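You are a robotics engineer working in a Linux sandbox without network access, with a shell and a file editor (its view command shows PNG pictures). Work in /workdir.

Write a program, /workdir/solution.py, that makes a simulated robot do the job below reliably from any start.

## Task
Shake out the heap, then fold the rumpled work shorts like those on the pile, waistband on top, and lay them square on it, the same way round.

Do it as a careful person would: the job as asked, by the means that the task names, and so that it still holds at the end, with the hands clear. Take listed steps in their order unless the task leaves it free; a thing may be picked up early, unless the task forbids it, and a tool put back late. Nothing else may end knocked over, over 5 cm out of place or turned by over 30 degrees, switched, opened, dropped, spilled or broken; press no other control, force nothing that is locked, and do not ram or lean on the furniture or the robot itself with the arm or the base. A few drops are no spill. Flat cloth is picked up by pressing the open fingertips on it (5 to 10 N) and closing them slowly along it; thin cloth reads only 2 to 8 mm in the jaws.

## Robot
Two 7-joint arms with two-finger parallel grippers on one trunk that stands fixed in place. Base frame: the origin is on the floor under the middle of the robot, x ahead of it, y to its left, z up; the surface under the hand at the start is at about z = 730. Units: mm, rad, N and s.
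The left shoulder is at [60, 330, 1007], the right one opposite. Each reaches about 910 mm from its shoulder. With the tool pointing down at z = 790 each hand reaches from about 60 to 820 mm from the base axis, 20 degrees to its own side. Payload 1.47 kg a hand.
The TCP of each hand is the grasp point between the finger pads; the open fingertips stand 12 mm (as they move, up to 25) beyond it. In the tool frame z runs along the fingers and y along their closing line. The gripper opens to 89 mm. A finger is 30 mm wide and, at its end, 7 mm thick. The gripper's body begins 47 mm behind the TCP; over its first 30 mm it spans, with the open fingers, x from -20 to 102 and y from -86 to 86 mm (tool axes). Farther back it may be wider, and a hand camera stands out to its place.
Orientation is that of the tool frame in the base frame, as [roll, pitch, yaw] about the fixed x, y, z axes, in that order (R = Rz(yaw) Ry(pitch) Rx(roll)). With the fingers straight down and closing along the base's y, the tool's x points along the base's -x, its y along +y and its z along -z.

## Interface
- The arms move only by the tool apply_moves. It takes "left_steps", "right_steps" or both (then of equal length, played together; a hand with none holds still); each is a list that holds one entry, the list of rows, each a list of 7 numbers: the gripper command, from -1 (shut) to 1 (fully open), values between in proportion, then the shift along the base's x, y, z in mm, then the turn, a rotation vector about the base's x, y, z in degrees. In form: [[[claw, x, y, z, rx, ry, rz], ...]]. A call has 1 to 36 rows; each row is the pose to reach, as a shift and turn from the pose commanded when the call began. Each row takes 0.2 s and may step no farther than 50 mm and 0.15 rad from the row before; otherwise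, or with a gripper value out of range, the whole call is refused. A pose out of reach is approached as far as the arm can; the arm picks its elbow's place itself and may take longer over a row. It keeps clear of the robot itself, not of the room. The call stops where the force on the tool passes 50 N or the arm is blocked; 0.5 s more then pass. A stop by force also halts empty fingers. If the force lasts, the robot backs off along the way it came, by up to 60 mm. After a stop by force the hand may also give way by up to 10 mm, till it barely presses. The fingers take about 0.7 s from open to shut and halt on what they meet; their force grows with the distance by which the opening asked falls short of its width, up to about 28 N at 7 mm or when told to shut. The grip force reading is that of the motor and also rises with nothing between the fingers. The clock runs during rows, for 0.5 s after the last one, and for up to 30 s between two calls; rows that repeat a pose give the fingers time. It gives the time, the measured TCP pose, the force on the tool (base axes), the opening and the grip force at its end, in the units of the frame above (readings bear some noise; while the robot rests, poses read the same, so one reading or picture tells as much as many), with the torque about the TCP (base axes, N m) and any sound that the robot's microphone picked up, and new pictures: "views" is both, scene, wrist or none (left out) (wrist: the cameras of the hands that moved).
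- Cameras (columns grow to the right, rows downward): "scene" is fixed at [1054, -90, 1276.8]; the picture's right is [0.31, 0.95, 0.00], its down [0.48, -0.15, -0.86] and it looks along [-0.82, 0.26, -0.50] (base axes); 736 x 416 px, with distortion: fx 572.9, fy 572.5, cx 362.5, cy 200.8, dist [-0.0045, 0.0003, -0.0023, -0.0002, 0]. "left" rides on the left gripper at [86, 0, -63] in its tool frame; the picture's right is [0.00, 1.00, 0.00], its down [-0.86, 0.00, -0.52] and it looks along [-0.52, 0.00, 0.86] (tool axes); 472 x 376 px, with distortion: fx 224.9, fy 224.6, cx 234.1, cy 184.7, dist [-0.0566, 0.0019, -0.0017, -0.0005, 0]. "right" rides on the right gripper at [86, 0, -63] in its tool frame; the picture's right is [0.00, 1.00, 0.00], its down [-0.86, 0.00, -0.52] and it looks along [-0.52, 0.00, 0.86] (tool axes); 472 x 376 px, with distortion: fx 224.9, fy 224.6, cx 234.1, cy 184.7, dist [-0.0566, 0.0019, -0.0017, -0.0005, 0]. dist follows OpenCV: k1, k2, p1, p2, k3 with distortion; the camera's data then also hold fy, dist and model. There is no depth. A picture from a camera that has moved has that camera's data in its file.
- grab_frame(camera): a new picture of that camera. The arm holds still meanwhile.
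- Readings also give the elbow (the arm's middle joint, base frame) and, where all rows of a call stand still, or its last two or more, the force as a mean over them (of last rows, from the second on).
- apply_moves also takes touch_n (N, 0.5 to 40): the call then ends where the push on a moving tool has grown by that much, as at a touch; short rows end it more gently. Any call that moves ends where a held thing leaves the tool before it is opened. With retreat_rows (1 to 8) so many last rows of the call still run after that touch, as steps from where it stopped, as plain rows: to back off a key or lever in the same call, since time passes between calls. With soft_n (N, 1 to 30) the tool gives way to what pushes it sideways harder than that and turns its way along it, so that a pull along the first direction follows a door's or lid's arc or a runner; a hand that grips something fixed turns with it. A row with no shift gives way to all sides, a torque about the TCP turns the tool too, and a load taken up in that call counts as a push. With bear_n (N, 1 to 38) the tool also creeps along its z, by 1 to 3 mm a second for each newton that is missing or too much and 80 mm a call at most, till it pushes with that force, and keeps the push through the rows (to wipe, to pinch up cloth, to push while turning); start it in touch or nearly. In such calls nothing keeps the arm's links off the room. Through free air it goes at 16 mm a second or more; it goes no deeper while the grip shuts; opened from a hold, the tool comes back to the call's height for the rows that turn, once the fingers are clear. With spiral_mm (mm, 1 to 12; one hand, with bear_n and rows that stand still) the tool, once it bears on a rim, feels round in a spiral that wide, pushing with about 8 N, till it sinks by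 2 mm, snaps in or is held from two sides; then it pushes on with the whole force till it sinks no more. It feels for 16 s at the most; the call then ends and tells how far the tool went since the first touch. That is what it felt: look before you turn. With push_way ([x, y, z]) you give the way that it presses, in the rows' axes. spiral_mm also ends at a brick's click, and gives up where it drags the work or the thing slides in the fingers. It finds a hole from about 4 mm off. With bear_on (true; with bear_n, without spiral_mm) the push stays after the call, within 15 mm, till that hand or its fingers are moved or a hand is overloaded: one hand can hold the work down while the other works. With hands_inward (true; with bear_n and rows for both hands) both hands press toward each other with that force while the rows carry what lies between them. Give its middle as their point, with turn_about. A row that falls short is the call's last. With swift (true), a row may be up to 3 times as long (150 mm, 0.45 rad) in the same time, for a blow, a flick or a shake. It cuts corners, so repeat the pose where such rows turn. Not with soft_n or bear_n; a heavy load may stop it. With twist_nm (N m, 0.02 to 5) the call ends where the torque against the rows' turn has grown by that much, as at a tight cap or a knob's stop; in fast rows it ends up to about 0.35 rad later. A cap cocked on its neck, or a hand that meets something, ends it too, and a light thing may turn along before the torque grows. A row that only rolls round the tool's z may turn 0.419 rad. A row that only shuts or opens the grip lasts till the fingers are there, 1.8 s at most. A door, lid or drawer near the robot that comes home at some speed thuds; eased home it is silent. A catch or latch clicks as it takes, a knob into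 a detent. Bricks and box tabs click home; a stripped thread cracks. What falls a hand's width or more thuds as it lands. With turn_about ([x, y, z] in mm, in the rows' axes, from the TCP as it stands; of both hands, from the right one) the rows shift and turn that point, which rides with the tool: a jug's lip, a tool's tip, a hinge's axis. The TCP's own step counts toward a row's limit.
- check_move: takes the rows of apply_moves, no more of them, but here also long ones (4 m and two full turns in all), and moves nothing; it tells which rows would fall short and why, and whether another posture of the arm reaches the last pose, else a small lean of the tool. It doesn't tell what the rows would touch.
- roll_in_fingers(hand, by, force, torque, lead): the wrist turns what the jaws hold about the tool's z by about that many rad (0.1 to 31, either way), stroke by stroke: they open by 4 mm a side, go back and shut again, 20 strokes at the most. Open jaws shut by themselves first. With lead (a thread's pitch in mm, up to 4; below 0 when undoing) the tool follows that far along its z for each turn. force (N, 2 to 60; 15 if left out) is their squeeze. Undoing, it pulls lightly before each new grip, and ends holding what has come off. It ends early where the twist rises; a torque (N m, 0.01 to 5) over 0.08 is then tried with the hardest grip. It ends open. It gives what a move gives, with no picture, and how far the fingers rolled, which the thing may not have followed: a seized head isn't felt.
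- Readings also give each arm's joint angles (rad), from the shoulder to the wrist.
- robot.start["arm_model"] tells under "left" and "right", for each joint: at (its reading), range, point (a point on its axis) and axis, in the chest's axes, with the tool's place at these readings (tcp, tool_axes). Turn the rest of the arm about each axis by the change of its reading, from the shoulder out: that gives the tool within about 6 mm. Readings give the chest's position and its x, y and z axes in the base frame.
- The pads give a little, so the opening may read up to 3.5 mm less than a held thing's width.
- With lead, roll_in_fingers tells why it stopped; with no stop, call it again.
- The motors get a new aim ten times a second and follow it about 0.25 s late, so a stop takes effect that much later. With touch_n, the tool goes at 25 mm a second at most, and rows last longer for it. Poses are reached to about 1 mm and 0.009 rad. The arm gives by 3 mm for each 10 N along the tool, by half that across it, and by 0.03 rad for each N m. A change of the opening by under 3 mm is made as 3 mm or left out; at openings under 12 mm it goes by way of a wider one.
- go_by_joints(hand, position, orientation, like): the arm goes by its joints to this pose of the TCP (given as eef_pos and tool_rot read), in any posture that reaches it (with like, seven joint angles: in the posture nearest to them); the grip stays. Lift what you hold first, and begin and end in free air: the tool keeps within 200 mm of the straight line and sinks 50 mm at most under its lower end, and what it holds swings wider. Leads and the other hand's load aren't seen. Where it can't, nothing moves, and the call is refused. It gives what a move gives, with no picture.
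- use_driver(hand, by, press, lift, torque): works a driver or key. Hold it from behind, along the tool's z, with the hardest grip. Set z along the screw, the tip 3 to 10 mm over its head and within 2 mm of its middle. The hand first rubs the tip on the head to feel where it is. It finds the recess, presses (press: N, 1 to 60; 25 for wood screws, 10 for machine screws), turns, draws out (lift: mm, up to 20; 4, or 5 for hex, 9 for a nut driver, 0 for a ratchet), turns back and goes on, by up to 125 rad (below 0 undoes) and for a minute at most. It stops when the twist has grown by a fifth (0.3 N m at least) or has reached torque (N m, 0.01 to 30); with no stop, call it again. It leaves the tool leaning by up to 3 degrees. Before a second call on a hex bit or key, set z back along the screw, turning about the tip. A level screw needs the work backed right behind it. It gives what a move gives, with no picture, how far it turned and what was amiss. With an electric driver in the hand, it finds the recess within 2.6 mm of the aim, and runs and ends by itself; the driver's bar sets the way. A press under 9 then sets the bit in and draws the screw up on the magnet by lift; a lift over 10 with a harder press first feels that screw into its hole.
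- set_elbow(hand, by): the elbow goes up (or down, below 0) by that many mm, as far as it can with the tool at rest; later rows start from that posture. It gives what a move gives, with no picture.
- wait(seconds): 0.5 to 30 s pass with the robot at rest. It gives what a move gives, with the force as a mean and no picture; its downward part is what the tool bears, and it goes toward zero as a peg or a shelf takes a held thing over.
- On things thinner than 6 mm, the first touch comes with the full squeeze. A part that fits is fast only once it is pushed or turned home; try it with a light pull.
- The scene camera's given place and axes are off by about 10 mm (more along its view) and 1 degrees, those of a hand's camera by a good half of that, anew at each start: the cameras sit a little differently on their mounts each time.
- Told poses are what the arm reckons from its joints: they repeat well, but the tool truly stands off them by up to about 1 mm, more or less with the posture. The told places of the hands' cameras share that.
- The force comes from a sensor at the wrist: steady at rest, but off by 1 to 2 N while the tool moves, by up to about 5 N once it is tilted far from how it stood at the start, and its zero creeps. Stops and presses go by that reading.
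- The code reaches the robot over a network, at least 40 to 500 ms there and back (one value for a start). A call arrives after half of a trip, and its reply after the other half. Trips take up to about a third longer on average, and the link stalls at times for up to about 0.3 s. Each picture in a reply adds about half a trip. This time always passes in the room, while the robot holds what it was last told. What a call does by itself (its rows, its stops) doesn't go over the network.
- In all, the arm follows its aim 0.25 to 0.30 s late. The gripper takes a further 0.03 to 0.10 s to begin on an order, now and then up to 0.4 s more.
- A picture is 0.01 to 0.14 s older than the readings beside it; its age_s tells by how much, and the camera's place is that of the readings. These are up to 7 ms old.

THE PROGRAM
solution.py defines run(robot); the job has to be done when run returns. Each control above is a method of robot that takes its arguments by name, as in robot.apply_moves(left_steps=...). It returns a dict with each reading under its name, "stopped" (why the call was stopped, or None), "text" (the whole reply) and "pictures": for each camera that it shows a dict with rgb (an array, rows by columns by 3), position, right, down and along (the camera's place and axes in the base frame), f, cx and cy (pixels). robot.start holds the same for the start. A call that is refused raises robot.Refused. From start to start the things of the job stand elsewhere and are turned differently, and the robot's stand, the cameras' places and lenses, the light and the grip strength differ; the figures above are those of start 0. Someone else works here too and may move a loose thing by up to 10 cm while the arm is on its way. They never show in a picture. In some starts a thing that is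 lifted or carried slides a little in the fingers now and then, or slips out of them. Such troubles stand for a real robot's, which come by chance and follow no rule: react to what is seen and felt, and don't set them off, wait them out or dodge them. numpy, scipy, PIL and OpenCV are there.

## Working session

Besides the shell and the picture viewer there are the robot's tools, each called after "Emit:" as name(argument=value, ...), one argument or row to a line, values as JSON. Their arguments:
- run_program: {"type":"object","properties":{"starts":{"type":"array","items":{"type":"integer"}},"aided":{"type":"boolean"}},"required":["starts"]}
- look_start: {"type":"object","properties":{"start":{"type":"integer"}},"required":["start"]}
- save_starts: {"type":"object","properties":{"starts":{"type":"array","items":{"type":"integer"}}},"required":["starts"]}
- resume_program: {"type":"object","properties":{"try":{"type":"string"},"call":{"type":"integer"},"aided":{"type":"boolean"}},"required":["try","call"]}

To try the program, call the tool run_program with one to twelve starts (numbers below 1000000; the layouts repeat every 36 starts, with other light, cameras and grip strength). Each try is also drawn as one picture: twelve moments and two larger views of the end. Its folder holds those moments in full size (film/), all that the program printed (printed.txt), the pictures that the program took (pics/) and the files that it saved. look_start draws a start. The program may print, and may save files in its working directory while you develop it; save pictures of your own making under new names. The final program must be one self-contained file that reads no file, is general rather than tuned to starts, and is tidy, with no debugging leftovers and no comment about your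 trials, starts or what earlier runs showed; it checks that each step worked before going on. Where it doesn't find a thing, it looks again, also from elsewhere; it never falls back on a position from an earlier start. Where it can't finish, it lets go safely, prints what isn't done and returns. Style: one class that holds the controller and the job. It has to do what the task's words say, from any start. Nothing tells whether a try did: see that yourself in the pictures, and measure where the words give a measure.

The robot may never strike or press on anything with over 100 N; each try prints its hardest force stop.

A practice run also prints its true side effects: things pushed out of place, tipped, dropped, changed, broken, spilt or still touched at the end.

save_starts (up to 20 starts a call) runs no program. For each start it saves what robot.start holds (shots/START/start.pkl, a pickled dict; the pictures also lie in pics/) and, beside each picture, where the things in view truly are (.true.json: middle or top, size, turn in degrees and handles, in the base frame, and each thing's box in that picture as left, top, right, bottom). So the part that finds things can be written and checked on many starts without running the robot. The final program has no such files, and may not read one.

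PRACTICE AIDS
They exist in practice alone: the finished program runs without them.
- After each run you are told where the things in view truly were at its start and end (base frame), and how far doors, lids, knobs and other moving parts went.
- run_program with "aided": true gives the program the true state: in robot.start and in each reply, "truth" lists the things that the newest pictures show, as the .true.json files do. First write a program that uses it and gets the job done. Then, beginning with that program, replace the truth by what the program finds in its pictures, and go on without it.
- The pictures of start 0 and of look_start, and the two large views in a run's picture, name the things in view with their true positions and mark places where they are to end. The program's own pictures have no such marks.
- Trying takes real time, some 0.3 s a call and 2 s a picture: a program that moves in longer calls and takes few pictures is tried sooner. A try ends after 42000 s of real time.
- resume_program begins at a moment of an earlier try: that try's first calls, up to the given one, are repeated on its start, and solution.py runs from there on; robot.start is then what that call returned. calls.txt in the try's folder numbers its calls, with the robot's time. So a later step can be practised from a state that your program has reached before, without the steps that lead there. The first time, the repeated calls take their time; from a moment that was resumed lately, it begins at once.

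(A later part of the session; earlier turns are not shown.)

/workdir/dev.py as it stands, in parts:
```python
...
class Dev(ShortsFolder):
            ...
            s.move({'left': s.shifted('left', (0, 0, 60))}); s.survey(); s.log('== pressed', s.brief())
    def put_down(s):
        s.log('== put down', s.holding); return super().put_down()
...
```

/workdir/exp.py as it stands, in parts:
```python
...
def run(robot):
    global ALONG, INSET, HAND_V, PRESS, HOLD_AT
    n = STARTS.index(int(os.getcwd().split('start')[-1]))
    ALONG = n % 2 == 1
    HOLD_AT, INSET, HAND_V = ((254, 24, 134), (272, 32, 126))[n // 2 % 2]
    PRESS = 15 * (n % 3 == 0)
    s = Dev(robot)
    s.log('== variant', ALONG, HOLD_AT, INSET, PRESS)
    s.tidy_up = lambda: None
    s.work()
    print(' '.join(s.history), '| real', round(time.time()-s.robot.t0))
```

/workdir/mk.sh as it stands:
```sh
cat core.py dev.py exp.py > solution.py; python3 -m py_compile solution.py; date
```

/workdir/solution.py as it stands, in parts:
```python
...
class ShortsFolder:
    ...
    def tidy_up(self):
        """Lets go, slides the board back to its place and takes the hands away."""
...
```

Emit:
run_program(
  starts=[0,16,9,17,19,23,8,10,18,15,24,27],
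  aided=true,
)

```text
start 0: the program crashed; ended at 31 s after 11 calls; force stops 0; side effects: none; picture: runs/022_start0/film.png
truly, at the start (base frame, mm): blue work shorts middle [545.0, 196.0, 763.0], its own corners (two of the hem, then the upper outer ends) [[596.0, 187.0, 731.0], [591.0, 305.0, 731.0], [482.0, 318.0, 733.0], [456.0, 169.0, 733.0]], the middle of its top edge [528.0, 273.0, 731.0], 18% lying open
truly, at the end (base frame, mm): blue work shorts middle [545.0, 196.0, 763.0], its own corners (two of the hem, then the upper outer ends) [[596.0, 187.0, 731.0], [591.0, 305.0, 731.0], [482.0, 318.0, 733.0], [456.0, 169.0, 733.0]], the middle of its top edge [528.0, 273.0, 731.0], 18% lying open; folded blue work shorts middle [553.0, 662.0, 766.0], turned -78.0 degrees; folded blue work shorts middle [548.0, 668.0, 750.0], turned -80.0 degrees; clothes board middle [556.0, 668.0, 736.0], turned -79.0 degrees
Traceback (most recent call last):
  File "solution.py", line 1298, in run
    s.work()
    ~~~~~~^^
  File "solution.py", line 1154, in work
    step()
    ~~~~^^
  File "solution.py", line 1133, in fold_onto_pile
    if self.advance():
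       ~~~~~~~~~~~~^^
  File "solution.py", line 1208, in advance
    s.save(' '.join(s.history[-3:]))
    ~~~~~~^^^^^^^^^^^^^^^^^^^^^^^^^^
  File "solution.py", line 1195, in save
    pickle.dump({k: v for k, v in s.__dict__.items() if k not in s.KEEP}, open('state_%d.pkl' % s.calls, 'wb'))
    ~~~~~~~~~~~^^^^^^^^^^^^^^^^^^^^^^^^^^^^^^^^^^^^^^^^^^^^^^^^^^^^^^^^^^^^^^^^^^^^^^^^^^^^^^^^^^^^^^^^^^^^^^^^
AttributeError: Can't get local object 'run.<locals>.<lambda>'

start 16: the program crashed; ended at 33 s after 11 calls; force stops 0; side effects: none; picture: runs/022_start16/film.png
truly, at the start (base frame, mm): blue work shorts middle [545.0, 196.0, 763.0], its own corners (two of the hem, then the upper outer ends) [[596.0, 187.0, 731.0], [591.0, 305.0, 731.0], [482.0, 318.0, 733.0], [456.0, 169.0, 733.0]], the middle of its top edge [528.0, 273.0, 731.0], 18% lying open; folded blue work shorts middle [556.0, 700.0, 766.0], turned -89.0 degrees; clothes board middle [559.0, 705.0, 736.0], turned -90.0 degrees; folded blue work shorts middle [548.0, 697.0, 750.0], turned -92.0 degrees
truly, at the end (base frame, mm): blue work shorts middle [545.0, 196.0, 763.0], its own corners (two of the hem, then the upper outer ends) [[596.0, 187.0, 731.0], [591.0, 305.0, 731.0], [482.0, 318.0, 733.0], [456.0, 169.0, 733.0]], the middle of its top edge [528.0, 273.0, 731.0], 18% lying open; folded blue work shorts middle [556.0, 700.0, 766.0], turned -89.0 degrees; folded blue work shorts middle [548.0, 697.0, 750.0], turned -92.0 degrees; clothes board middle [559.0, 705.0, 736.0], turned -90.0 degrees
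Traceback (most recent call last):
  File "solution.py", line 1298, in run
    s.work()
    ~~~~~~^^
  File "solution.py", line 1154, in work
    step()
    ~~~~^^
  File "solution.py", line 1133, in fold_onto_pile
    if self.advance():
       ~~~~~~~~~~~~^^
  File "solution.py", line 1208, in advance
    s.save(' '.join(s.history[-3:]))
    ~~~~~~^^^^^^^^^^^^^^^^^^^^^^^^^^
  File "solution.py", line 1195, in save
    pickle.dump({k: v for k, v in s.__dict__.items() if k not in s.KEEP}, open('state_%d.pkl' % s.calls, 'wb'))
    ~~~~~~~~~~~^^^^^^^^^^^^^^^^^^^^^^^^^^^^^^^^^^^^^^^^^^^^^^^^^^^^^^^^^^^^^^^^^^^^^^^^^^^^^^^^^^^^^^^^^^^^^^^^
AttributeError: Can't get local object 'run.<locals>.<lambda>'

start 9: the program crashed; ended at 31 s after 11 calls; force stops 0; side effects: none; picture: runs/022_start9/film.png
truly, at the start (base frame, mm): blue work shorts middle [534.0, 217.0, 763.0], its own corners (two of the hem, then the upper outer ends) [[511.0, 264.0, 731.0], [502.0, 151.0, 731.0], [501.0, 157.0, 761.0], [477.0, 222.0, 732.0]], the middle of its top edge [554.0, 129.0, 782.0], 20% lying open
truly, at the end (base frame, mm): blue work shorts middle [534.0, 217.0, 763.0], its own corners (two of the hem, then the upper outer ends) [[511.0, 264.0, 731.0], [502.0, 151.0, 731.0], [501.0, 157.0, 761.0], [477.0, 222.0, 732.0]], the middle of its top edge [554.0, 129.0, 782.0], 20% lying open; folded blue work shorts middle [597.0, 687.0, 766.0], turned -84.0 degrees; folded blue work shorts middle [591.0, 689.0, 750.0], turned -86.0 degrees; clothes board middle [601.0, 693.0, 736.0], turned -85.0 degrees
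Traceback (most recent call last):
  File "solution.py", line 1298, in run
    s.work()
    ~~~~~~^^
  File "solution.py", line 1154, in work
    step()
    ~~~~^^
  File "solution.py", line 1133, in fold_onto_pile
    if self.advance():
       ~~~~~~~~~~~~^^
  File "solution.py", line 1208, in advance
    s.save(' '.join(s.history[-3:]))
    ~~~~~~^^^^^^^^^^^^^^^^^^^^^^^^^^
  File "solution.py", line 1195, in save
    pickle.dump({k: v for k, v in s.__dict__.items() if k not in s.KEEP}, open('state_%d.pkl' % s.calls, 'wb'))
    ~~~~~~~~~~~^^^^^^^^^^^^^^^^^^^^^^^^^^^^^^^^^^^^^^^^^^^^^^^^^^^^^^^^^^^^^^^^^^^^^^^^^^^^^^^^^^^^^^^^^^^^^^^^
AttributeError: Can't get local object 'run.<locals>.<lambda>'

start 17: the program crashed; ended at 32 s after 11 calls; force stops 0; side effects: none; picture: runs/022_start17/film.png
truly, at the start (base frame, mm): blue work shorts middle [534.0, 217.0, 763.0], its own corners (two of the hem, then the upper outer ends) [[511.0, 264.0, 731.0], [502.0, 151.0, 731.0], [501.0, 157.0, 761.0], [477.0, 222.0, 732.0]], the middle of its top edge [554.0, 129.0, 782.0], 20% lying open
truly, at the end (base frame, mm): blue work shorts middle [534.0, 217.0, 763.0], its own corners (two of the hem, then the upper outer ends) [[511.0, 264.0, 731.0], [502.0, 151.0, 731.0], [501.0, 157.0, 761.0], [477.0, 222.0, 732.0]], the middle of its top edge [554.0, 129.0, 782.0], 20% lying open; folded blue work shorts middle [535.0, 708.0, 766.0], turned -101.0 degrees; folded blue work shorts middle [532.0, 717.0, 750.0], turned -104.0 degrees; clothes board middle [540.0, 712.0, 736.0], turned -102.0 degrees
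Traceback (most recent call last):
  File "solution.py", line 1298, in run
    s.work()
    ~~~~~~^^
  File "solution.py", line 1154, in work
    step()
    ~~~~^^
  File "solution.py", line 1133, in fold_onto_pile
    if self.advance():
       ~~~~~~~~~~~~^^
  File "solution.py", line 1208, in advance
    s.save(' '.join(s.history[-3:]))
    ~~~~~~^^^^^^^^^^^^^^^^^^^^^^^^^^
  File "solution.py", line 1195, in save
    pickle.dump({k: v for k, v in s.__dict__.items() if k not in s.KEEP}, open('state_%d.pkl' % s.calls, 'wb'))
    ~~~~~~~~~~~^^^^^^^^^^^^^^^^^^^^^^^^^^^^^^^^^^^^^^^^^^^^^^^^^^^^^^^^^^^^^^^^^^^^^^^^^^^^^^^^^^^^^^^^^^^^^^^^
AttributeError: Can't get local object 'run.<locals>.<lambda>'

start 19: the program crashed; ended at 34 s after 11 calls; force stops 0; side effects: none; picture: runs/022_start19/film.png
truly, at the start (base frame, mm): blue work shorts middle [534.0, 217.0, 763.0], its own corners (two of the hem, then the upper outer ends) [[511.0, 264.0, 731.0], [502.0, 151.0, 731.0], [501.0, 157.0, 761.0], [477.0, 222.0, 732.0]], the middle of its top edge [554.0, 129.0, 782.0], 20% lying open
truly, at the end (base frame, mm): blue work shorts middle [534.0, 217.0, 763.0], its own corners (two of the hem, then the upper outer ends) [[511.0, 264.0, 731.0], [502.0, 151.0, 731.0], [501.0, 157.0, 761.0], [477.0, 222.0, 732.0]], the middle of its top edge [554.0, 129.0, 782.0], 20% lying open; folded blue work shorts middle [510.0, 682.0, 766.0], turned -94.0 degrees; folded blue work shorts middle [502.0, 687.0, 750.0], turned -97.0 degrees; clothes board middle [514.0, 687.0, 736.0], turned -95.0 degrees
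Traceback (most recent call last):
  File "solution.py", line 1298, in run
    s.work()
    ~~~~~~^^
  File "solution.py", line 1154, in work
    step()
    ~~~~^^
  File "solution.py", line 1133, in fold_onto_pile
    if self.advance():
       ~~~~~~~~~~~~^^
  File "solution.py", line 1208, in advance
    s.save(' '.join(s.history[-3:]))
    ~~~~~~^^^^^^^^^^^^^^^^^^^^^^^^^^
  File "solution.py", line 1195, in save
    pickle.dump({k: v for k, v in s.__dict__.items() if k not in s.KEEP}, open('state_%d.pkl' % s.calls, 'wb'))
    ~~~~~~~~~~~^^^^^^^^^^^^^^^^^^^^^^^^^^^^^^^^^^^^^^^^^^^^^^^^^^^^^^^^^^^^^^^^^^^^^^^^^^^^^^^^^^^^^^^^^^^^^^^^
AttributeError: Can't get local object 'run.<locals>.<lambda>'

start 23: the program crashed; ended at 30 s after 10 calls; force stops 0; side effects: none; picture: runs/022_start23/film.png
truly, at the start (base frame, mm): blue work shorts middle [544.0, 224.0, 763.0], its own corners (two of the hem, then the upper outer ends) [[494.0, 234.0, 731.0], [499.0, 115.0, 731.0], [607.0, 102.0, 733.0], [634.0, 252.0, 733.0]], the middle of its top edge [562.0, 147.0, 731.0], 18% lying open; folded blue work shorts middle [521.0, 668.0, 766.0], turned -104.0 degrees; clothes board middle [526.0, 672.0, 736.0], turned -105.0 degrees; folded blue work shorts middle [520.0, 678.0, 750.0], turned -106.0 degrees
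truly, at the end (base frame, mm): blue work shorts middle [544.0, 224.0, 763.0], its own corners (two of the hem, then the upper outer ends) [[494.0, 234.0, 731.0], [499.0, 115.0, 731.0], [607.0, 102.0, 733.0], [634.0, 252.0, 733.0]], the middle of its top edge [562.0, 147.0, 731.0], 18% lying open; folded blue work shorts middle [521.0, 668.0, 766.0], turned -104.0 degrees; folded blue work shorts middle [520.0, 678.0, 750.0], turned -106.0 degrees; clothes board middle [526.0, 672.0, 736.0], turned -105.0 degrees
Traceback (most recent call last):
  File "solution.py", line 1298, in run
    s.work()
    ~~~~~~^^
  File "solution.py", line 1154, in work
    step()
    ~~~~^^
  File "solution.py", line 1133, in fold_onto_pile
    if self.advance():
       ~~~~~~~~~~~~^^
  File "solution.py", line 1208, in advance
    s.save(' '.join(s.history[-3:]))
    ~~~~~~^^^^^^^^^^^^^^^^^^^^^^^^^^
  File "solution.py", line 1195, in save
    pickle.dump({k: v for k, v in s.__dict__.items() if k not in s.KEEP}, open('state_%d.pkl' % s.calls, 'wb'))
    ~~~~~~~~~~~^^^^^^^^^^^^^^^^^^^^^^^^^^^^^^^^^^^^^^^^^^^^^^^^^^^^^^^^^^^^^^^^^^^^^^^^^^^^^^^^^^^^^^^^^^^^^^^^
AttributeError: Can't get local object 'run.<locals>.<lambda>'

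start 8: the program crashed; ended at 32 s after 11 calls; force stops 0; side effects: none; picture: runs/022_start8/film.png
truly, at the start (base frame, mm): blue work shorts middle [545.0, 196.0, 763.0], its own corners (two of the hem, then the upper outer ends) [[596.0, 187.0, 731.0], [591.0, 305.0, 731.0], [482.0, 318.0, 733.0], [456.0, 169.0, 733.0]], the middle of its top edge [528.0, 274.0, 731.0], 18% lying open; folded blue work shorts middle [508.0, 689.0, 766.0], turned -97.0 degrees; clothes board middle [512.0, 694.0, 736.0], turned -98.0 degrees; folded blue work shorts middle [501.0, 697.0, 750.0], turned -99.0 degrees
truly, at the end (base frame, mm): blue work shorts middle [545.0, 196.0, 763.0], its own corners (two of the hem, then the upper outer ends) [[596.0, 187.0, 731.0], [591.0, 305.0, 731.0], [482.0, 318.0, 733.0], [456.0, 169.0, 733.0]], the middle of its top edge [528.0, 274.0, 731.0], 18% lying open; folded blue work shorts middle [508.0, 689.0, 766.0], turned -97.0 degrees; folded blue work shorts middle [501.0, 697.0, 750.0], turned -99.0 degrees; clothes board middle [512.0, 694.0, 736.0], turned -98.0 degrees
Traceback (most recent call last):
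  File "solution.py", line 1298, in run
    s.work()
    ~~~~~~^^
  File "solution.py", line 1154, in work
    step()
    ~~~~^^
  File "solution.py", line 1133, in fold_onto_pile
    if self.advance():
       ~~~~~~~~~~~~^^
  File "solution.py", line 1208, in advance
    s.save(' '.join(s.history[-3:]))
    ~~~~~~^^^^^^^^^^^^^^^^^^^^^^^^^^
  File "solution.py", line 1195, in save
    pickle.dump({k: v for k, v in s.__dict__.items() if k not in s.KEEP}, open('state_%d.pkl' % s.calls, 'wb'))
    ~~~~~~~~~~~^^^^^^^^^^^^^^^^^^^^^^^^^^^^^^^^^^^^^^^^^^^^^^^^^^^^^^^^^^^^^^^^^^^^^^^^^^^^^^^^^^^^^^^^^^^^^^^^
AttributeError: Can't get local object 'run.<locals>.<lambda>'

start 10: the program crashed; ended at 42 s after 12 calls; force stops 0; side effects: none; picture: runs/022_start10/film.png
truly, at the start (base frame, mm): blue work shorts middle [533.0, 217.0, 763.0], its own corners (two of the hem, then the upper outer ends) [[511.0, 264.0, 731.0], [502.0, 151.0, 731.0], [501.0, 158.0, 761.0], [476.0, 222.0, 732.0]], the middle of its top edge [554.0, 130.0, 782.0], 20% lying open; folded blue work shorts middle [516.0, 607.0, 766.0], turned -90.0 degrees; folded blue work shorts middle [508.0, 605.0, 750.0], turned -92.0 degrees; clothes board middle [520.0, 612.0, 736.0], turned -91.0 degrees
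truly, at the end (base frame, mm): blue work shorts middle [533.0, 217.0, 763.0], its own corners (two of the hem, then the upper outer ends) [[511.0, 264.0, 731.0], [502.0, 151.0, 731.0], [501.0, 158.0, 761.0], [476.0, 222.0, 732.0]], the middle of its top edge [554.0, 130.0, 782.0], 20% lying open; folded blue work shorts middle [516.0, 607.0, 766.0], turned -90.0 degrees; folded blue work shorts middle [508.0, 605.0, 750.0], turned -92.0 degrees; clothes board middle [520.0, 612.0, 736.0], turned -91.0 degrees
Traceback (most recent call last):
  File "solution.py", line 1298, in run
    s.work()
    ~~~~~~^^
  File "solution.py", line 1154, in work
    step()
    ~~~~^^
  File "solution.py", line 1133, in fold_onto_pile
    if self.advance():
       ~~~~~~~~~~~~^^
  File "solution.py", line 1208, in advance
    s.save(' '.join(s.history[-3:]))
    ~~~~~~^^^^^^^^^^^^^^^^^^^^^^^^^^
  File "solution.py", line 1195, in save
    pickle.dump({k: v for k, v in s.__dict__.items() if k not in s.KEEP}, open('state_%d.pkl' % s.calls, 'wb'))
    ~~~~~~~~~~~^^^^^^^^^^^^^^^^^^^^^^^^^^^^^^^^^^^^^^^^^^^^^^^^^^^^^^^^^^^^^^^^^^^^^^^^^^^^^^^^^^^^^^^^^^^^^^^^
AttributeError: Can't get local object 'run.<locals>.<lambda>'

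start 18: the program crashed; ended at 29 s after 10 calls; force stops 0; side effects: none; picture: runs/022_start18/film.png
truly, at the start (base frame, mm): blue work shorts middle [533.0, 217.0, 763.0], its own corners (two of the hem, then the upper outer ends) [[511.0, 264.0, 731.0], [502.0, 151.0, 731.0], [501.0, 158.0, 761.0], [476.0, 222.0, 732.0]], the middle of its top edge [554.0, 130.0, 782.0], 20% lying open; folded blue work shorts middle [502.0, 653.0, 766.0], turned -83.0 degrees; folded blue work shorts middle [495.0, 655.0, 750.0], turned -85.0 degrees; clothes board middle [505.0, 659.0, 736.0], turned -84.0 degrees
truly, at the end (base frame, mm): blue work shorts middle [533.0, 217.0, 763.0], its own corners (two of the hem, then the upper outer ends) [[511.0, 264.0, 731.0], [502.0, 151.0, 731.0], [501.0, 158.0, 761.0], [476.0, 222.0, 732.0]], the middle of its top edge [554.0, 130.0, 782.0], 20% lying open; folded blue work shorts middle [502.0, 653.0, 766.0], turned -83.0 degrees; folded blue work shorts middle [495.0, 655.0, 750.0], turned -85.0 degrees; clothes board middle [505.0, 659.0, 736.0], turned -84.0 degrees
Traceback (most recent call last):
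  File "solution.py", line 1298, in run
    s.work()
    ~~~~~~^^
  File "solution.py", line 1154, in work
    step()
    ~~~~^^
  File "solution.py", line 1133, in fold_onto_pile
    if self.advance():
       ~~~~~~~~~~~~^^
  File "solution.py", line 1208, in advance
    s.save(' '.join(s.history[-3:]))
    ~~~~~~^^^^^^^^^^^^^^^^^^^^^^^^^^
  File "solution.py", line 1195, in save
    pickle.dump({k: v for k, v in s.__dict__.items() if k not in s.KEEP}, open('state_%d.pkl' % s.calls, 'wb'))
    ~~~~~~~~~~~^^^^^^^^^^^^^^^^^^^^^^^^^^^^^^^^^^^^^^^^^^^^^^^^^^^^^^^^^^^^^^^^^^^^^^^^^^^^^^^^^^^^^^^^^^^^^^^^
AttributeError: Can't get local object 'run.<locals>.<lambda>'

start 15: the program crashed; ended at 31 s after 10 calls; force stops 0; side effects: none; picture: runs/022_start15/film.png
truly, at the start (base frame, mm): blue work shorts middle [545.0, 224.0, 763.0], its own corners (two of the hem, then the upper outer ends) [[494.0, 233.0, 731.0], [499.0, 115.0, 731.0], [608.0, 102.0, 733.0], [634.0, 251.0, 733.0]], the middle of its top edge [562.0, 147.0, 731.0], 18% lying open; folded blue work shorts middle [572.0, 633.0, 766.0], turned -77.0 degrees; folded blue work shorts middle [566.0, 639.0, 750.0], turned -79.0 degrees; clothes board middle [574.0, 639.0, 736.0], turned -78.0 degrees
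truly, at the end (base frame, mm): blue work shorts middle [545.0, 224.0, 763.0], its own corners (two of the hem, then the upper outer ends) [[494.0, 233.0, 731.0], [499.0, 115.0, 731.0], [608.0, 102.0, 733.0], [634.0, 251.0, 733.0]], the middle of its top edge [562.0, 147.0, 731.0], 18% lying open; folded blue work shorts middle [572.0, 633.0, 766.0], turned -77.0 degrees; folded blue work shorts middle [566.0, 639.0, 750.0], turned -79.0 degrees; clothes board middle [574.0, 639.0, 736.0], turned -78.0 degrees
Traceback (most recent call last):
  File "solution.py", line 1298, in run
    s.work()
    ~~~~~~^^
  File "solution.py", line 1154, in work
    step()
    ~~~~^^
  File "solution.py", line 1133, in fold_onto_pile
    if self.advance():
       ~~~~~~~~~~~~^^
  File "solution.py", line 1208, in advance
    s.save(' '.join(s.history[-3:]))
    ~~~~~~^^^^^^^^^^^^^^^^^^^^^^^^^^
  File "solution.py", line 1195, in save
    pickle.dump({k: v for k, v in s.__dict__.items() if k not in s.KEEP}, open('state_%d.pkl' % s.calls, 'wb'))
    ~~~~~~~~~~~^^^^^^^^^^^^^^^^^^^^^^^^^^^^^^^^^^^^^^^^^^^^^^^^^^^^^^^^^^^^^^^^^^^^^^^^^^^^^^^^^^^^^^^^^^^^^^^^
AttributeError: Can't get local object 'run.<locals>.<lambda>'

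start 24: the program crashed; ended at 31 s after 11 calls; force stops 0; side effects: none; picture: runs/022_start24/film.png
truly, at the start (base frame, mm): blue work shorts middle [545.0, 196.0, 763.0], its own corners (two of the hem, then the upper outer ends) [[596.0, 187.0, 731.0], [591.0, 305.0, 731.0], [482.0, 318.0, 733.0], [456.0, 169.0, 733.0]], the middle of its top edge [528.0, 274.0, 731.0], 18% lying open; folded blue work shorts middle [578.0, 675.0, 766.0], turned -71.0 degrees; folded blue work shorts middle [566.0, 684.0, 750.0], turned -74.0 degrees; clothes board middle [580.0, 681.0, 736.0], turned -72.0 degrees
truly, at the end (base frame, mm): blue work shorts middle [545.0, 196.0, 763.0], its own corners (two of the hem, then the upper outer ends) [[596.0, 187.0, 731.0], [591.0, 305.0, 731.0], [482.0, 318.0, 733.0], [456.0, 169.0, 733.0]], the middle of its top edge [528.0, 274.0, 731.0], 18% lying open; folded blue work shorts middle [578.0, 675.0, 766.0], turned -71.0 degrees; folded blue work shorts middle [566.0, 684.0, 750.0], turned -74.0 degrees; clothes board middle [580.0, 681.0, 736.0], turned -72.0 degrees
Traceback (most recent call last):
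  File "solution.py", line 1298, in run
    s.work()
    ~~~~~~^^
  File "solution.py", line 1154, in work
    step()
    ~~~~^^
  File "solution.py", line 1133, in fold_onto_pile
    if self.advance():
       ~~~~~~~~~~~~^^
  File "solution.py", line 1208, in advance
    s.save(' '.join(s.history[-3:]))
    ~~~~~~^^^^^^^^^^^^^^^^^^^^^^^^^^
  File "solution.py", line 1195, in save
    pickle.dump({k: v for k, v in s.__dict__.items() if k not in s.KEEP}, open('state_%d.pkl' % s.calls, 'wb'))
    ~~~~~~~~~~~^^^^^^^^^^^^^^^^^^^^^^^^^^^^^^^^^^^^^^^^^^^^^^^^^^^^^^^^^^^^^^^^^^^^^^^^^^^^^^^^^^^^^^^^^^^^^^^^
AttributeError: Can't get local object 'run.<locals>.<lambda>'

start 27: the program crashed; ended at 35 s after 12 calls; force stops 0; side effects: none; picture: runs/022_start27/film.png
truly, at the start (base frame, mm): blue work shorts middle [545.0, 196.0, 763.0], its own corners (two of the hem, then the upper outer ends) [[596.0, 187.0, 731.0], [591.0, 305.0, 731.0], [482.0, 318.0, 733.0], [456.0, 169.0, 733.0]], the middle of its top edge [528.0, 273.0, 731.0], 18% lying open; folded blue work shorts middle [569.0, 637.0, 766.0], turned -102.0 degrees; clothes board middle [574.0, 641.0, 736.0], turned -104.0 degrees; folded blue work shorts middle [567.0, 647.0, 750.0], turned -105.0 degrees
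truly, at the end (base frame, mm): blue work shorts middle [545.0, 196.0, 763.0], its own corners (two of the hem, then the upper outer ends) [[596.0, 187.0, 731.0], [591.0, 305.0, 731.0], [482.0, 318.0, 733.0], [456.0, 169.0, 733.0]], the middle of its top edge [528.0, 273.0, 731.0], 18% lying open; folded blue work shorts middle [569.0, 637.0, 766.0], turned -102.0 degrees; folded blue work shorts middle [567.0, 647.0, 750.0], turned -105.0 degrees; clothes board middle [574.0, 641.0, 736.0], turned -104.0 degrees
Traceback (most recent call last):
  File "solution.py", line 1298, in run
    s.work()
    ~~~~~~^^
  File "solution.py", line 1154, in work
    step()
    ~~~~^^
  File "solution.py", line 1133, in fold_onto_pile
    if self.advance():
       ~~~~~~~~~~~~^^
  File "solution.py", line 1208, in advance
    s.save(' '.join(s.history[-3:]))
    ~~~~~~^^^^^^^^^^^^^^^^^^^^^^^^^^
  File "solution.py", line 1195, in save
    pickle.dump({k: v for k, v in s.__dict__.items() if k not in s.KEEP}, open('state_%d.pkl' % s.calls, 'wb'))
    ~~~~~~~~~~~^^^^^^^^^^^^^^^^^^^^^^^^^^^^^^^^^^^^^^^^^^^^^^^^^^^^^^^^^^^^^^^^^^^^^^^^^^^^^^^^^^^^^^^^^^^^^^^^
AttributeError: Can't get local object 'run.<locals>.<lambda>'
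```

```bash
cd /workdir && sed -i "s/    s.tidy_up = lambda: None/    s.tidy = False/" exp.py && python3 - <<'E'
s=open('dev.py').read()
s=s.replace("    def put_down(s):","    tidy = True\n    def tidy_up(s):\n        if s.tidy: super().tidy_up()\n    def put_down(s):")
open('dev.py','w').write(s)
E
sh mk.sh && python3 -c "import solution" && tail -12 solution.py
```

```text
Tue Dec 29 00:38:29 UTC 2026
STARTS = [0, 16, 9, 17, 19, 23, 8, 10, 18, 15, 24, 27]
def run(robot):
    global ALONG, INSET, HAND_V, PRESS, HOLD_AT
    n = STARTS.index(int(os.getcwd().split('start')[-1]))
    ALONG = n % 2 == 1
    HOLD_AT, INSET, HAND_V = ((254, 24, 134), (272, 32, 126))[n // 2 % 2]
    PRESS = 15 * (n % 3 == 0)
    s = Dev(robot)
    s.log('== variant', ALONG, HOLD_AT, INSET, PRESS)
    s.tidy = False
    s.work()
    print(' '.join(s.history), '| real', round(time.time()-s.robot.t0))
```

Emit:
run_program(
  starts=[0,16,9,17,19,23,8,10,18,15,24,27],
  aided=true,
)

```text
start 0: the program ran to its end; ended at 296 s after 125 calls; force stops 0; side effects: work shorts on the floor; picture: runs/023_start0/film.png
truly, at the start (base frame, mm): blue work shorts middle [545.0, 196.0, 763.0], its own corners (two of the hem, then the upper outer ends) [[596.0, 187.0, 731.0], [591.0, 305.0, 731.0], [482.0, 318.0, 733.0], [456.0, 169.0, 733.0]], the middle of its top edge [528.0, 273.0, 731.0], 18% lying open
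truly, at the end (base frame, mm): blue work shorts middle [608.0, -150.0, 28.0], its own corners (two of the hem, then the upper outer ends) [[689.0, -118.0, 1.0], [612.0, -73.0, 16.0], [564.0, -254.0, 18.0], [635.0, -234.0, 35.0]], the middle of its top edge [532.0, -279.0, 4.0], 21% lying open
Not done: the shorts are not to be seen on the table
one tips turn waist halved | real 2147

start 16: the program ran to its end; ended at 496 s after 188 calls; force stops 0; side effects: work shorts on the floor; pile board was pushed out of place; picture: runs/023_start16/film.png
truly, at the start (base frame, mm): blue work shorts middle [545.0, 196.0, 763.0], its own corners (two of the hem, then the upper outer ends) [[596.0, 187.0, 731.0], [591.0, 305.0, 731.0], [482.0, 318.0, 733.0], [456.0, 169.0, 733.0]], the middle of its top edge [528.0, 273.0, 731.0], 18% lying open; folded blue work shorts middle [556.0, 700.0, 766.0], turned -89.0 degrees; clothes board middle [559.0, 705.0, 736.0], turned -90.0 degrees; folded blue work shorts middle [548.0, 697.0, 750.0], turned -92.0 degrees
truly, at the end (base frame, mm): blue work shorts middle [509.0, -161.0, 25.0], its own corners (two of the hem, then the upper outer ends) [[245.0, -147.0, 3.0], [407.0, -208.0, 25.0], [668.0, -157.0, 9.0], [556.0, -51.0, 18.0]], the middle of its top edge [650.0, -90.0, 9.0], 29% lying open; folded blue work shorts middle [453.0, 426.0, 766.0], turned -101.0 degrees; folded blue work shorts middle [450.0, 435.0, 750.0], turned -103.0 degrees; clothes board middle [458.0, 430.0, 736.0], turned -102.0 degrees
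Not done: the shorts are not to be seen on the table
one tips turn waist tips band waist halved | real 3769

start 9: the program ran to its end; ended at 480 s after 190 calls; force stops 0; side effects: work shorts on the floor; pile board was pushed out of place; picture: runs/023_start9/film.png
truly, at the start (base frame, mm): blue work shorts middle [534.0, 217.0, 763.0], its own corners (two of the hem, then the upper outer ends) [[511.0, 264.0, 731.0], [502.0, 151.0, 731.0], [501.0, 157.0, 761.0], [477.0, 222.0, 732.0]], the middle of its top edge [554.0, 129.0, 782.0], 20% lying open
truly, at the end (base frame, mm): blue work shorts middle [572.0, -152.0, 23.0], its own corners (two of the hem, then the upper outer ends) [[780.0, -106.0, 1.0], [610.0, -117.0, 57.0], [423.0, -247.0, 18.0], [554.0, -258.0, 11.0]], the middle of its top edge [422.0, -237.0, 2.0], 24% lying open; folded blue work shorts middle [452.0, 430.0, 766.0], turned -101.0 degrees; folded blue work shorts middle [449.0, 439.0, 750.0], turned -103.0 degrees; clothes board middle [457.0, 434.0, 736.0], turned -102.0 degrees
Not done: the shorts are not to be seen on the table
one tips turn waist waist waist waist halved | real 3653

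start 17: the program ran to its end; ended at 507 s after 192 calls; force stops 0; side effects: none; picture: runs/023_start17/film.png
truly, at the start (base frame, mm): blue work shorts middle [534.0, 217.0, 763.0], its own corners (two of the hem, then the upper outer ends) [[511.0, 264.0, 731.0], [502.0, 151.0, 731.0], [501.0, 157.0, 761.0], [477.0, 222.0, 732.0]], the middle of its top edge [554.0, 129.0, 782.0], 20% lying open
truly, at the end (base frame, mm): blue work shorts middle [499.0, 217.0, 736.0], its own corners (two of the hem, then the upper outer ends) [[271.0, 499.0, 757.0], [244.0, -57.0, 744.0], [717.0, 20.0, 744.0], [717.0, 377.0, 746.0]], the middle of its top edge [725.0, 212.0, 732.0], 79% lying open
Not done: time
one tips turn waist tips tips waist waist waist tips | real 4532

start 19: the program ran to its end; ended at 438 s after 161 calls; force stops 1, the hardest at 50 N; side effects: none; picture: runs/023_start19/film.png
truly, at the start (base frame, mm): blue work shorts middle [534.0, 217.0, 763.0], its own corners (two of the hem, then the upper outer ends) [[511.0, 264.0, 731.0], [502.0, 151.0, 731.0], [501.0, 157.0, 761.0], [477.0, 222.0, 732.0]], the middle of its top edge [554.0, 129.0, 782.0], 20% lying open
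truly, at the end (base frame, mm): blue work shorts middle [384.0, 314.0, 747.0], its own corners (two of the hem, then the upper outer ends) [[429.0, 496.0, 731.0], [297.0, -61.0, 748.0], [501.0, 359.0, 740.0], [385.0, 430.0, 735.0]], the middle of its top edge [335.0, 457.0, 732.0], 33% lying open
Not done: time
one tips turn waist tips tips tips one tips | real 4064

start 23: the program ran to its end; ended at 503 s after 194 calls; force stops 0; side effects: work shorts on the floor; pile board was pushed out of place; picture: runs/023_start23/film.png
truly, at the start (base frame, mm): blue work shorts middle [544.0, 224.0, 763.0], its own corners (two of the hem, then the upper outer ends) [[494.0, 234.0, 731.0], [499.0, 115.0, 731.0], [607.0, 102.0, 733.0], [634.0, 252.0, 733.0]], the middle of its top edge [562.0, 147.0, 731.0], 18% lying open; folded blue work shorts middle [521.0, 668.0, 766.0], turned -104.0 degrees; clothes board middle [526.0, 672.0, 736.0], turned -105.0 degrees; folded blue work shorts middle [520.0, 678.0, 750.0], turned -106.0 degrees
truly, at the end (base frame, mm): blue work shorts middle [512.0, -146.0, 22.0], its own corners (two of the hem, then the upper outer ends) [[439.0, -119.0, 1.0], [466.0, -53.0, 11.0], [583.0, -294.0, 12.0], [711.0, -132.0, 12.0]], the middle of its top edge [621.0, -225.0, 26.0], 25% lying open; folded blue work shorts middle [454.0, 428.0, 766.0], turned -101.0 degrees; folded blue work shorts middle [451.0, 438.0, 750.0], turned -104.0 degrees; clothes board middle [459.0, 433.0, 736.0], turned -102.0 degrees
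Not done: the shorts are not to be seen on the table
one tips turn waist turn tips waist halved | real 3902

start 8: the program ran to its end; ended at 268 s after 107 calls; force stops 0; side effects: work shorts on the floor; picture: runs/023_start8/film.png
truly, at the start (base frame, mm): blue work shorts middle [545.0, 196.0, 763.0], its own corners (two of the hem, then the upper outer ends) [[596.0, 187.0, 731.0], [591.0, 305.0, 731.0], [482.0, 318.0, 733.0], [456.0, 169.0, 733.0]], the middle of its top edge [528.0, 274.0, 731.0], 18% lying open; folded blue work shorts middle [508.0, 689.0, 766.0], turned -97.0 degrees; clothes board middle [512.0, 694.0, 736.0], turned -98.0 degrees; folded blue work shorts middle [501.0, 697.0, 750.0], turned -99.0 degrees
truly, at the end (base frame, mm): blue work shorts middle [618.0, -161.0, 24.0], its own corners (two of the hem, then the upper outer ends) [[828.0, -112.0, 1.0], [624.0, -73.0, 48.0], [623.0, -214.0, 21.0], [581.0, -294.0, 25.0]], the middle of its top edge [450.0, -242.0, 11.0], 22% lying open
Not done: the shorts are not to be seen on the table
one one tips waist halved | real 2015

start 10: the program ran to its end; ended at 444 s after 142 calls; force stops 0; side effects: pile board was pushed out of place; picture: runs/023_start10/film.png
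truly, at the start (base frame, mm): blue work shorts middle [533.0, 217.0, 763.0], its own corners (two of the hem, then the upper outer ends) [[511.0, 264.0, 731.0], [502.0, 151.0, 731.0], [501.0, 158.0, 761.0], [476.0, 222.0, 732.0]], the middle of its top edge [554.0, 130.0, 782.0], 20% lying open; folded blue work shorts middle [516.0, 607.0, 766.0], turned -90.0 degrees; folded blue work shorts middle [508.0, 605.0, 750.0], turned -92.0 degrees; clothes board middle [520.0, 612.0, 736.0], turned -91.0 degrees
truly, at the end (base frame, mm): blue work shorts middle [587.0, 205.0, 753.0], its own corners (two of the hem, then the upper outer ends) [[584.0, 346.0, 747.0], [622.0, 163.0, 731.0], [636.0, 83.0, 731.0], [594.0, 322.0, 731.0]], the middle of its top edge [585.0, 170.0, 731.0], 22% lying open
Not done: time
one tips turn tips tips tips one missed | real 3835

start 18: the program ran to its end; ended at 376 s after 151 calls; force stops 0; side effects: work shorts on the floor; pile board was pushed out of place; picture: runs/023_start18/film.png
truly, at the start (base frame, mm): blue work shorts middle [533.0, 217.0, 763.0], its own corners (two of the hem, then the upper outer ends) [[511.0, 264.0, 731.0], [502.0, 151.0, 731.0], [501.0, 158.0, 761.0], [476.0, 222.0, 732.0]], the middle of its top edge [554.0, 130.0, 782.0], 20% lying open; folded blue work shorts middle [502.0, 653.0, 766.0], turned -83.0 degrees; folded blue work shorts middle [495.0, 655.0, 750.0], turned -85.0 degrees; clothes board middle [505.0, 659.0, 736.0], turned -84.0 degrees
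truly, at the end (base frame, mm): blue work shorts middle [554.0, -151.0, 24.0], its own corners (two of the hem, then the upper outer ends) [[724.0, -107.0, 1.0], [626.0, -80.0, 53.0], [410.0, -246.0, 28.0], [536.0, -242.0, 10.0]], the middle of its top edge [431.0, -268.0, 2.0], 22% lying open; folded blue work shorts middle [454.0, 431.0, 766.0], turned -100.0 degrees; folded blue work shorts middle [451.0, 440.0, 750.0], turned -103.0 degrees; clothes board middle [459.0, 436.0, 736.0], turned -102.0 degrees
Not done: the shorts are not to be seen on the table
one tips turn waist waist halved | real 2322

start 15: the program ran to its end; ended at 437 s after 170 calls; force stops 0; side effects: pile board was pushed out of place; picture: runs/023_start15/film.png
truly, at the start (base frame, mm): blue work shorts middle [545.0, 224.0, 763.0], its own corners (two of the hem, then the upper outer ends) [[494.0, 233.0, 731.0], [499.0, 115.0, 731.0], [608.0, 102.0, 733.0], [634.0, 251.0, 733.0]], the middle of its top edge [562.0, 147.0, 731.0], 18% lying open; folded blue work shorts middle [572.0, 633.0, 766.0], turned -77.0 degrees; folded blue work shorts middle [566.0, 639.0, 750.0], turned -79.0 degrees; clothes board middle [574.0, 639.0, 736.0], turned -78.0 degrees
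truly, at the end (base frame, mm): blue work shorts middle [374.0, 201.0, 739.0], its own corners (two of the hem, then the upper outer ends) [[583.0, 21.0, 739.0], [347.0, 506.0, 731.0], [524.0, 265.0, 752.0], [342.0, -42.0, 732.0]], the middle of its top edge [444.0, 94.0, 737.0], 53% lying open
Not done: time
one tips turn waist tips missed one tips tips tips | real 3680

start 24: the program ran to its end; ended at 388 s after 148 calls; force stops 0; side effects: work shorts on the floor; pile board was pushed out of place; picture: runs/023_start24/film.png
truly, at the start (base frame, mm): blue work shorts middle [545.0, 196.0, 763.0], its own corners (two of the hem, then the upper outer ends) [[596.0, 187.0, 731.0], [591.0, 305.0, 731.0], [482.0, 318.0, 733.0], [456.0, 169.0, 733.0]], the middle of its top edge [528.0, 274.0, 731.0], 18% lying open; folded blue work shorts middle [578.0, 675.0, 766.0], turned -71.0 degrees; folded blue work shorts middle [566.0, 684.0, 750.0], turned -74.0 degrees; clothes board middle [580.0, 681.0, 736.0], turned -72.0 degrees
truly, at the end (base frame, mm): blue work shorts middle [578.0, -158.0, 22.0], its own corners (two of the hem, then the upper outer ends) [[809.0, -95.0, 14.0], [640.0, -155.0, 64.0], [468.0, -294.0, 48.0], [577.0, -286.0, 28.0]], the middle of its top edge [466.0, -276.0, 1.0], 25% lying open; folded blue work shorts middle [453.0, 425.0, 766.0], turned -101.0 degrees; folded blue work shorts middle [450.0, 434.0, 750.0], turned -103.0 degrees; clothes board middle [458.0, 430.0, 736.0], turned -102.0 degrees
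Not done: the shorts are not to be seen on the table
one one tips tips waist halved | real 2564

start 27: the program ran to its end; ended at 443 s after 157 calls; force stops 0; side effects: work shorts on the floor; pile board was pushed out of place; picture: runs/023_start27/film.png
truly, at the start (base frame, mm): blue work shorts middle [545.0, 196.0, 763.0], its own corners (two of the hem, then the upper outer ends) [[596.0, 187.0, 731.0], [591.0, 305.0, 731.0], [482.0, 318.0, 733.0], [456.0, 169.0, 733.0]], the middle of its top edge [528.0, 273.0, 731.0], 18% lying open; folded blue work shorts middle [569.0, 637.0, 766.0], turned -102.0 degrees; clothes board middle [574.0, 641.0, 736.0], turned -104.0 degrees; folded blue work shorts middle [567.0, 647.0, 750.0], turned -105.0 degrees
truly, at the end (base frame, mm): blue work shorts middle [608.0, -155.0, 28.0], its own corners (two of the hem, then the upper outer ends) [[685.0, -115.0, 2.0], [658.0, -84.0, 16.0], [533.0, -247.0, 9.0], [643.0, -246.0, 2.0]], the middle of its top edge [526.0, -268.0, 2.0], 23% lying open; folded blue work shorts middle [455.0, 431.0, 766.0], turned -101.0 degrees; folded blue work shorts middle [452.0, 440.0, 750.0], turned -103.0 degrees; clothes board middle [460.0, 435.0, 736.0], turned -102.0 degrees
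Not done: the shorts are not to be seen on the table
one one tips tips waist halved | real 3039
```

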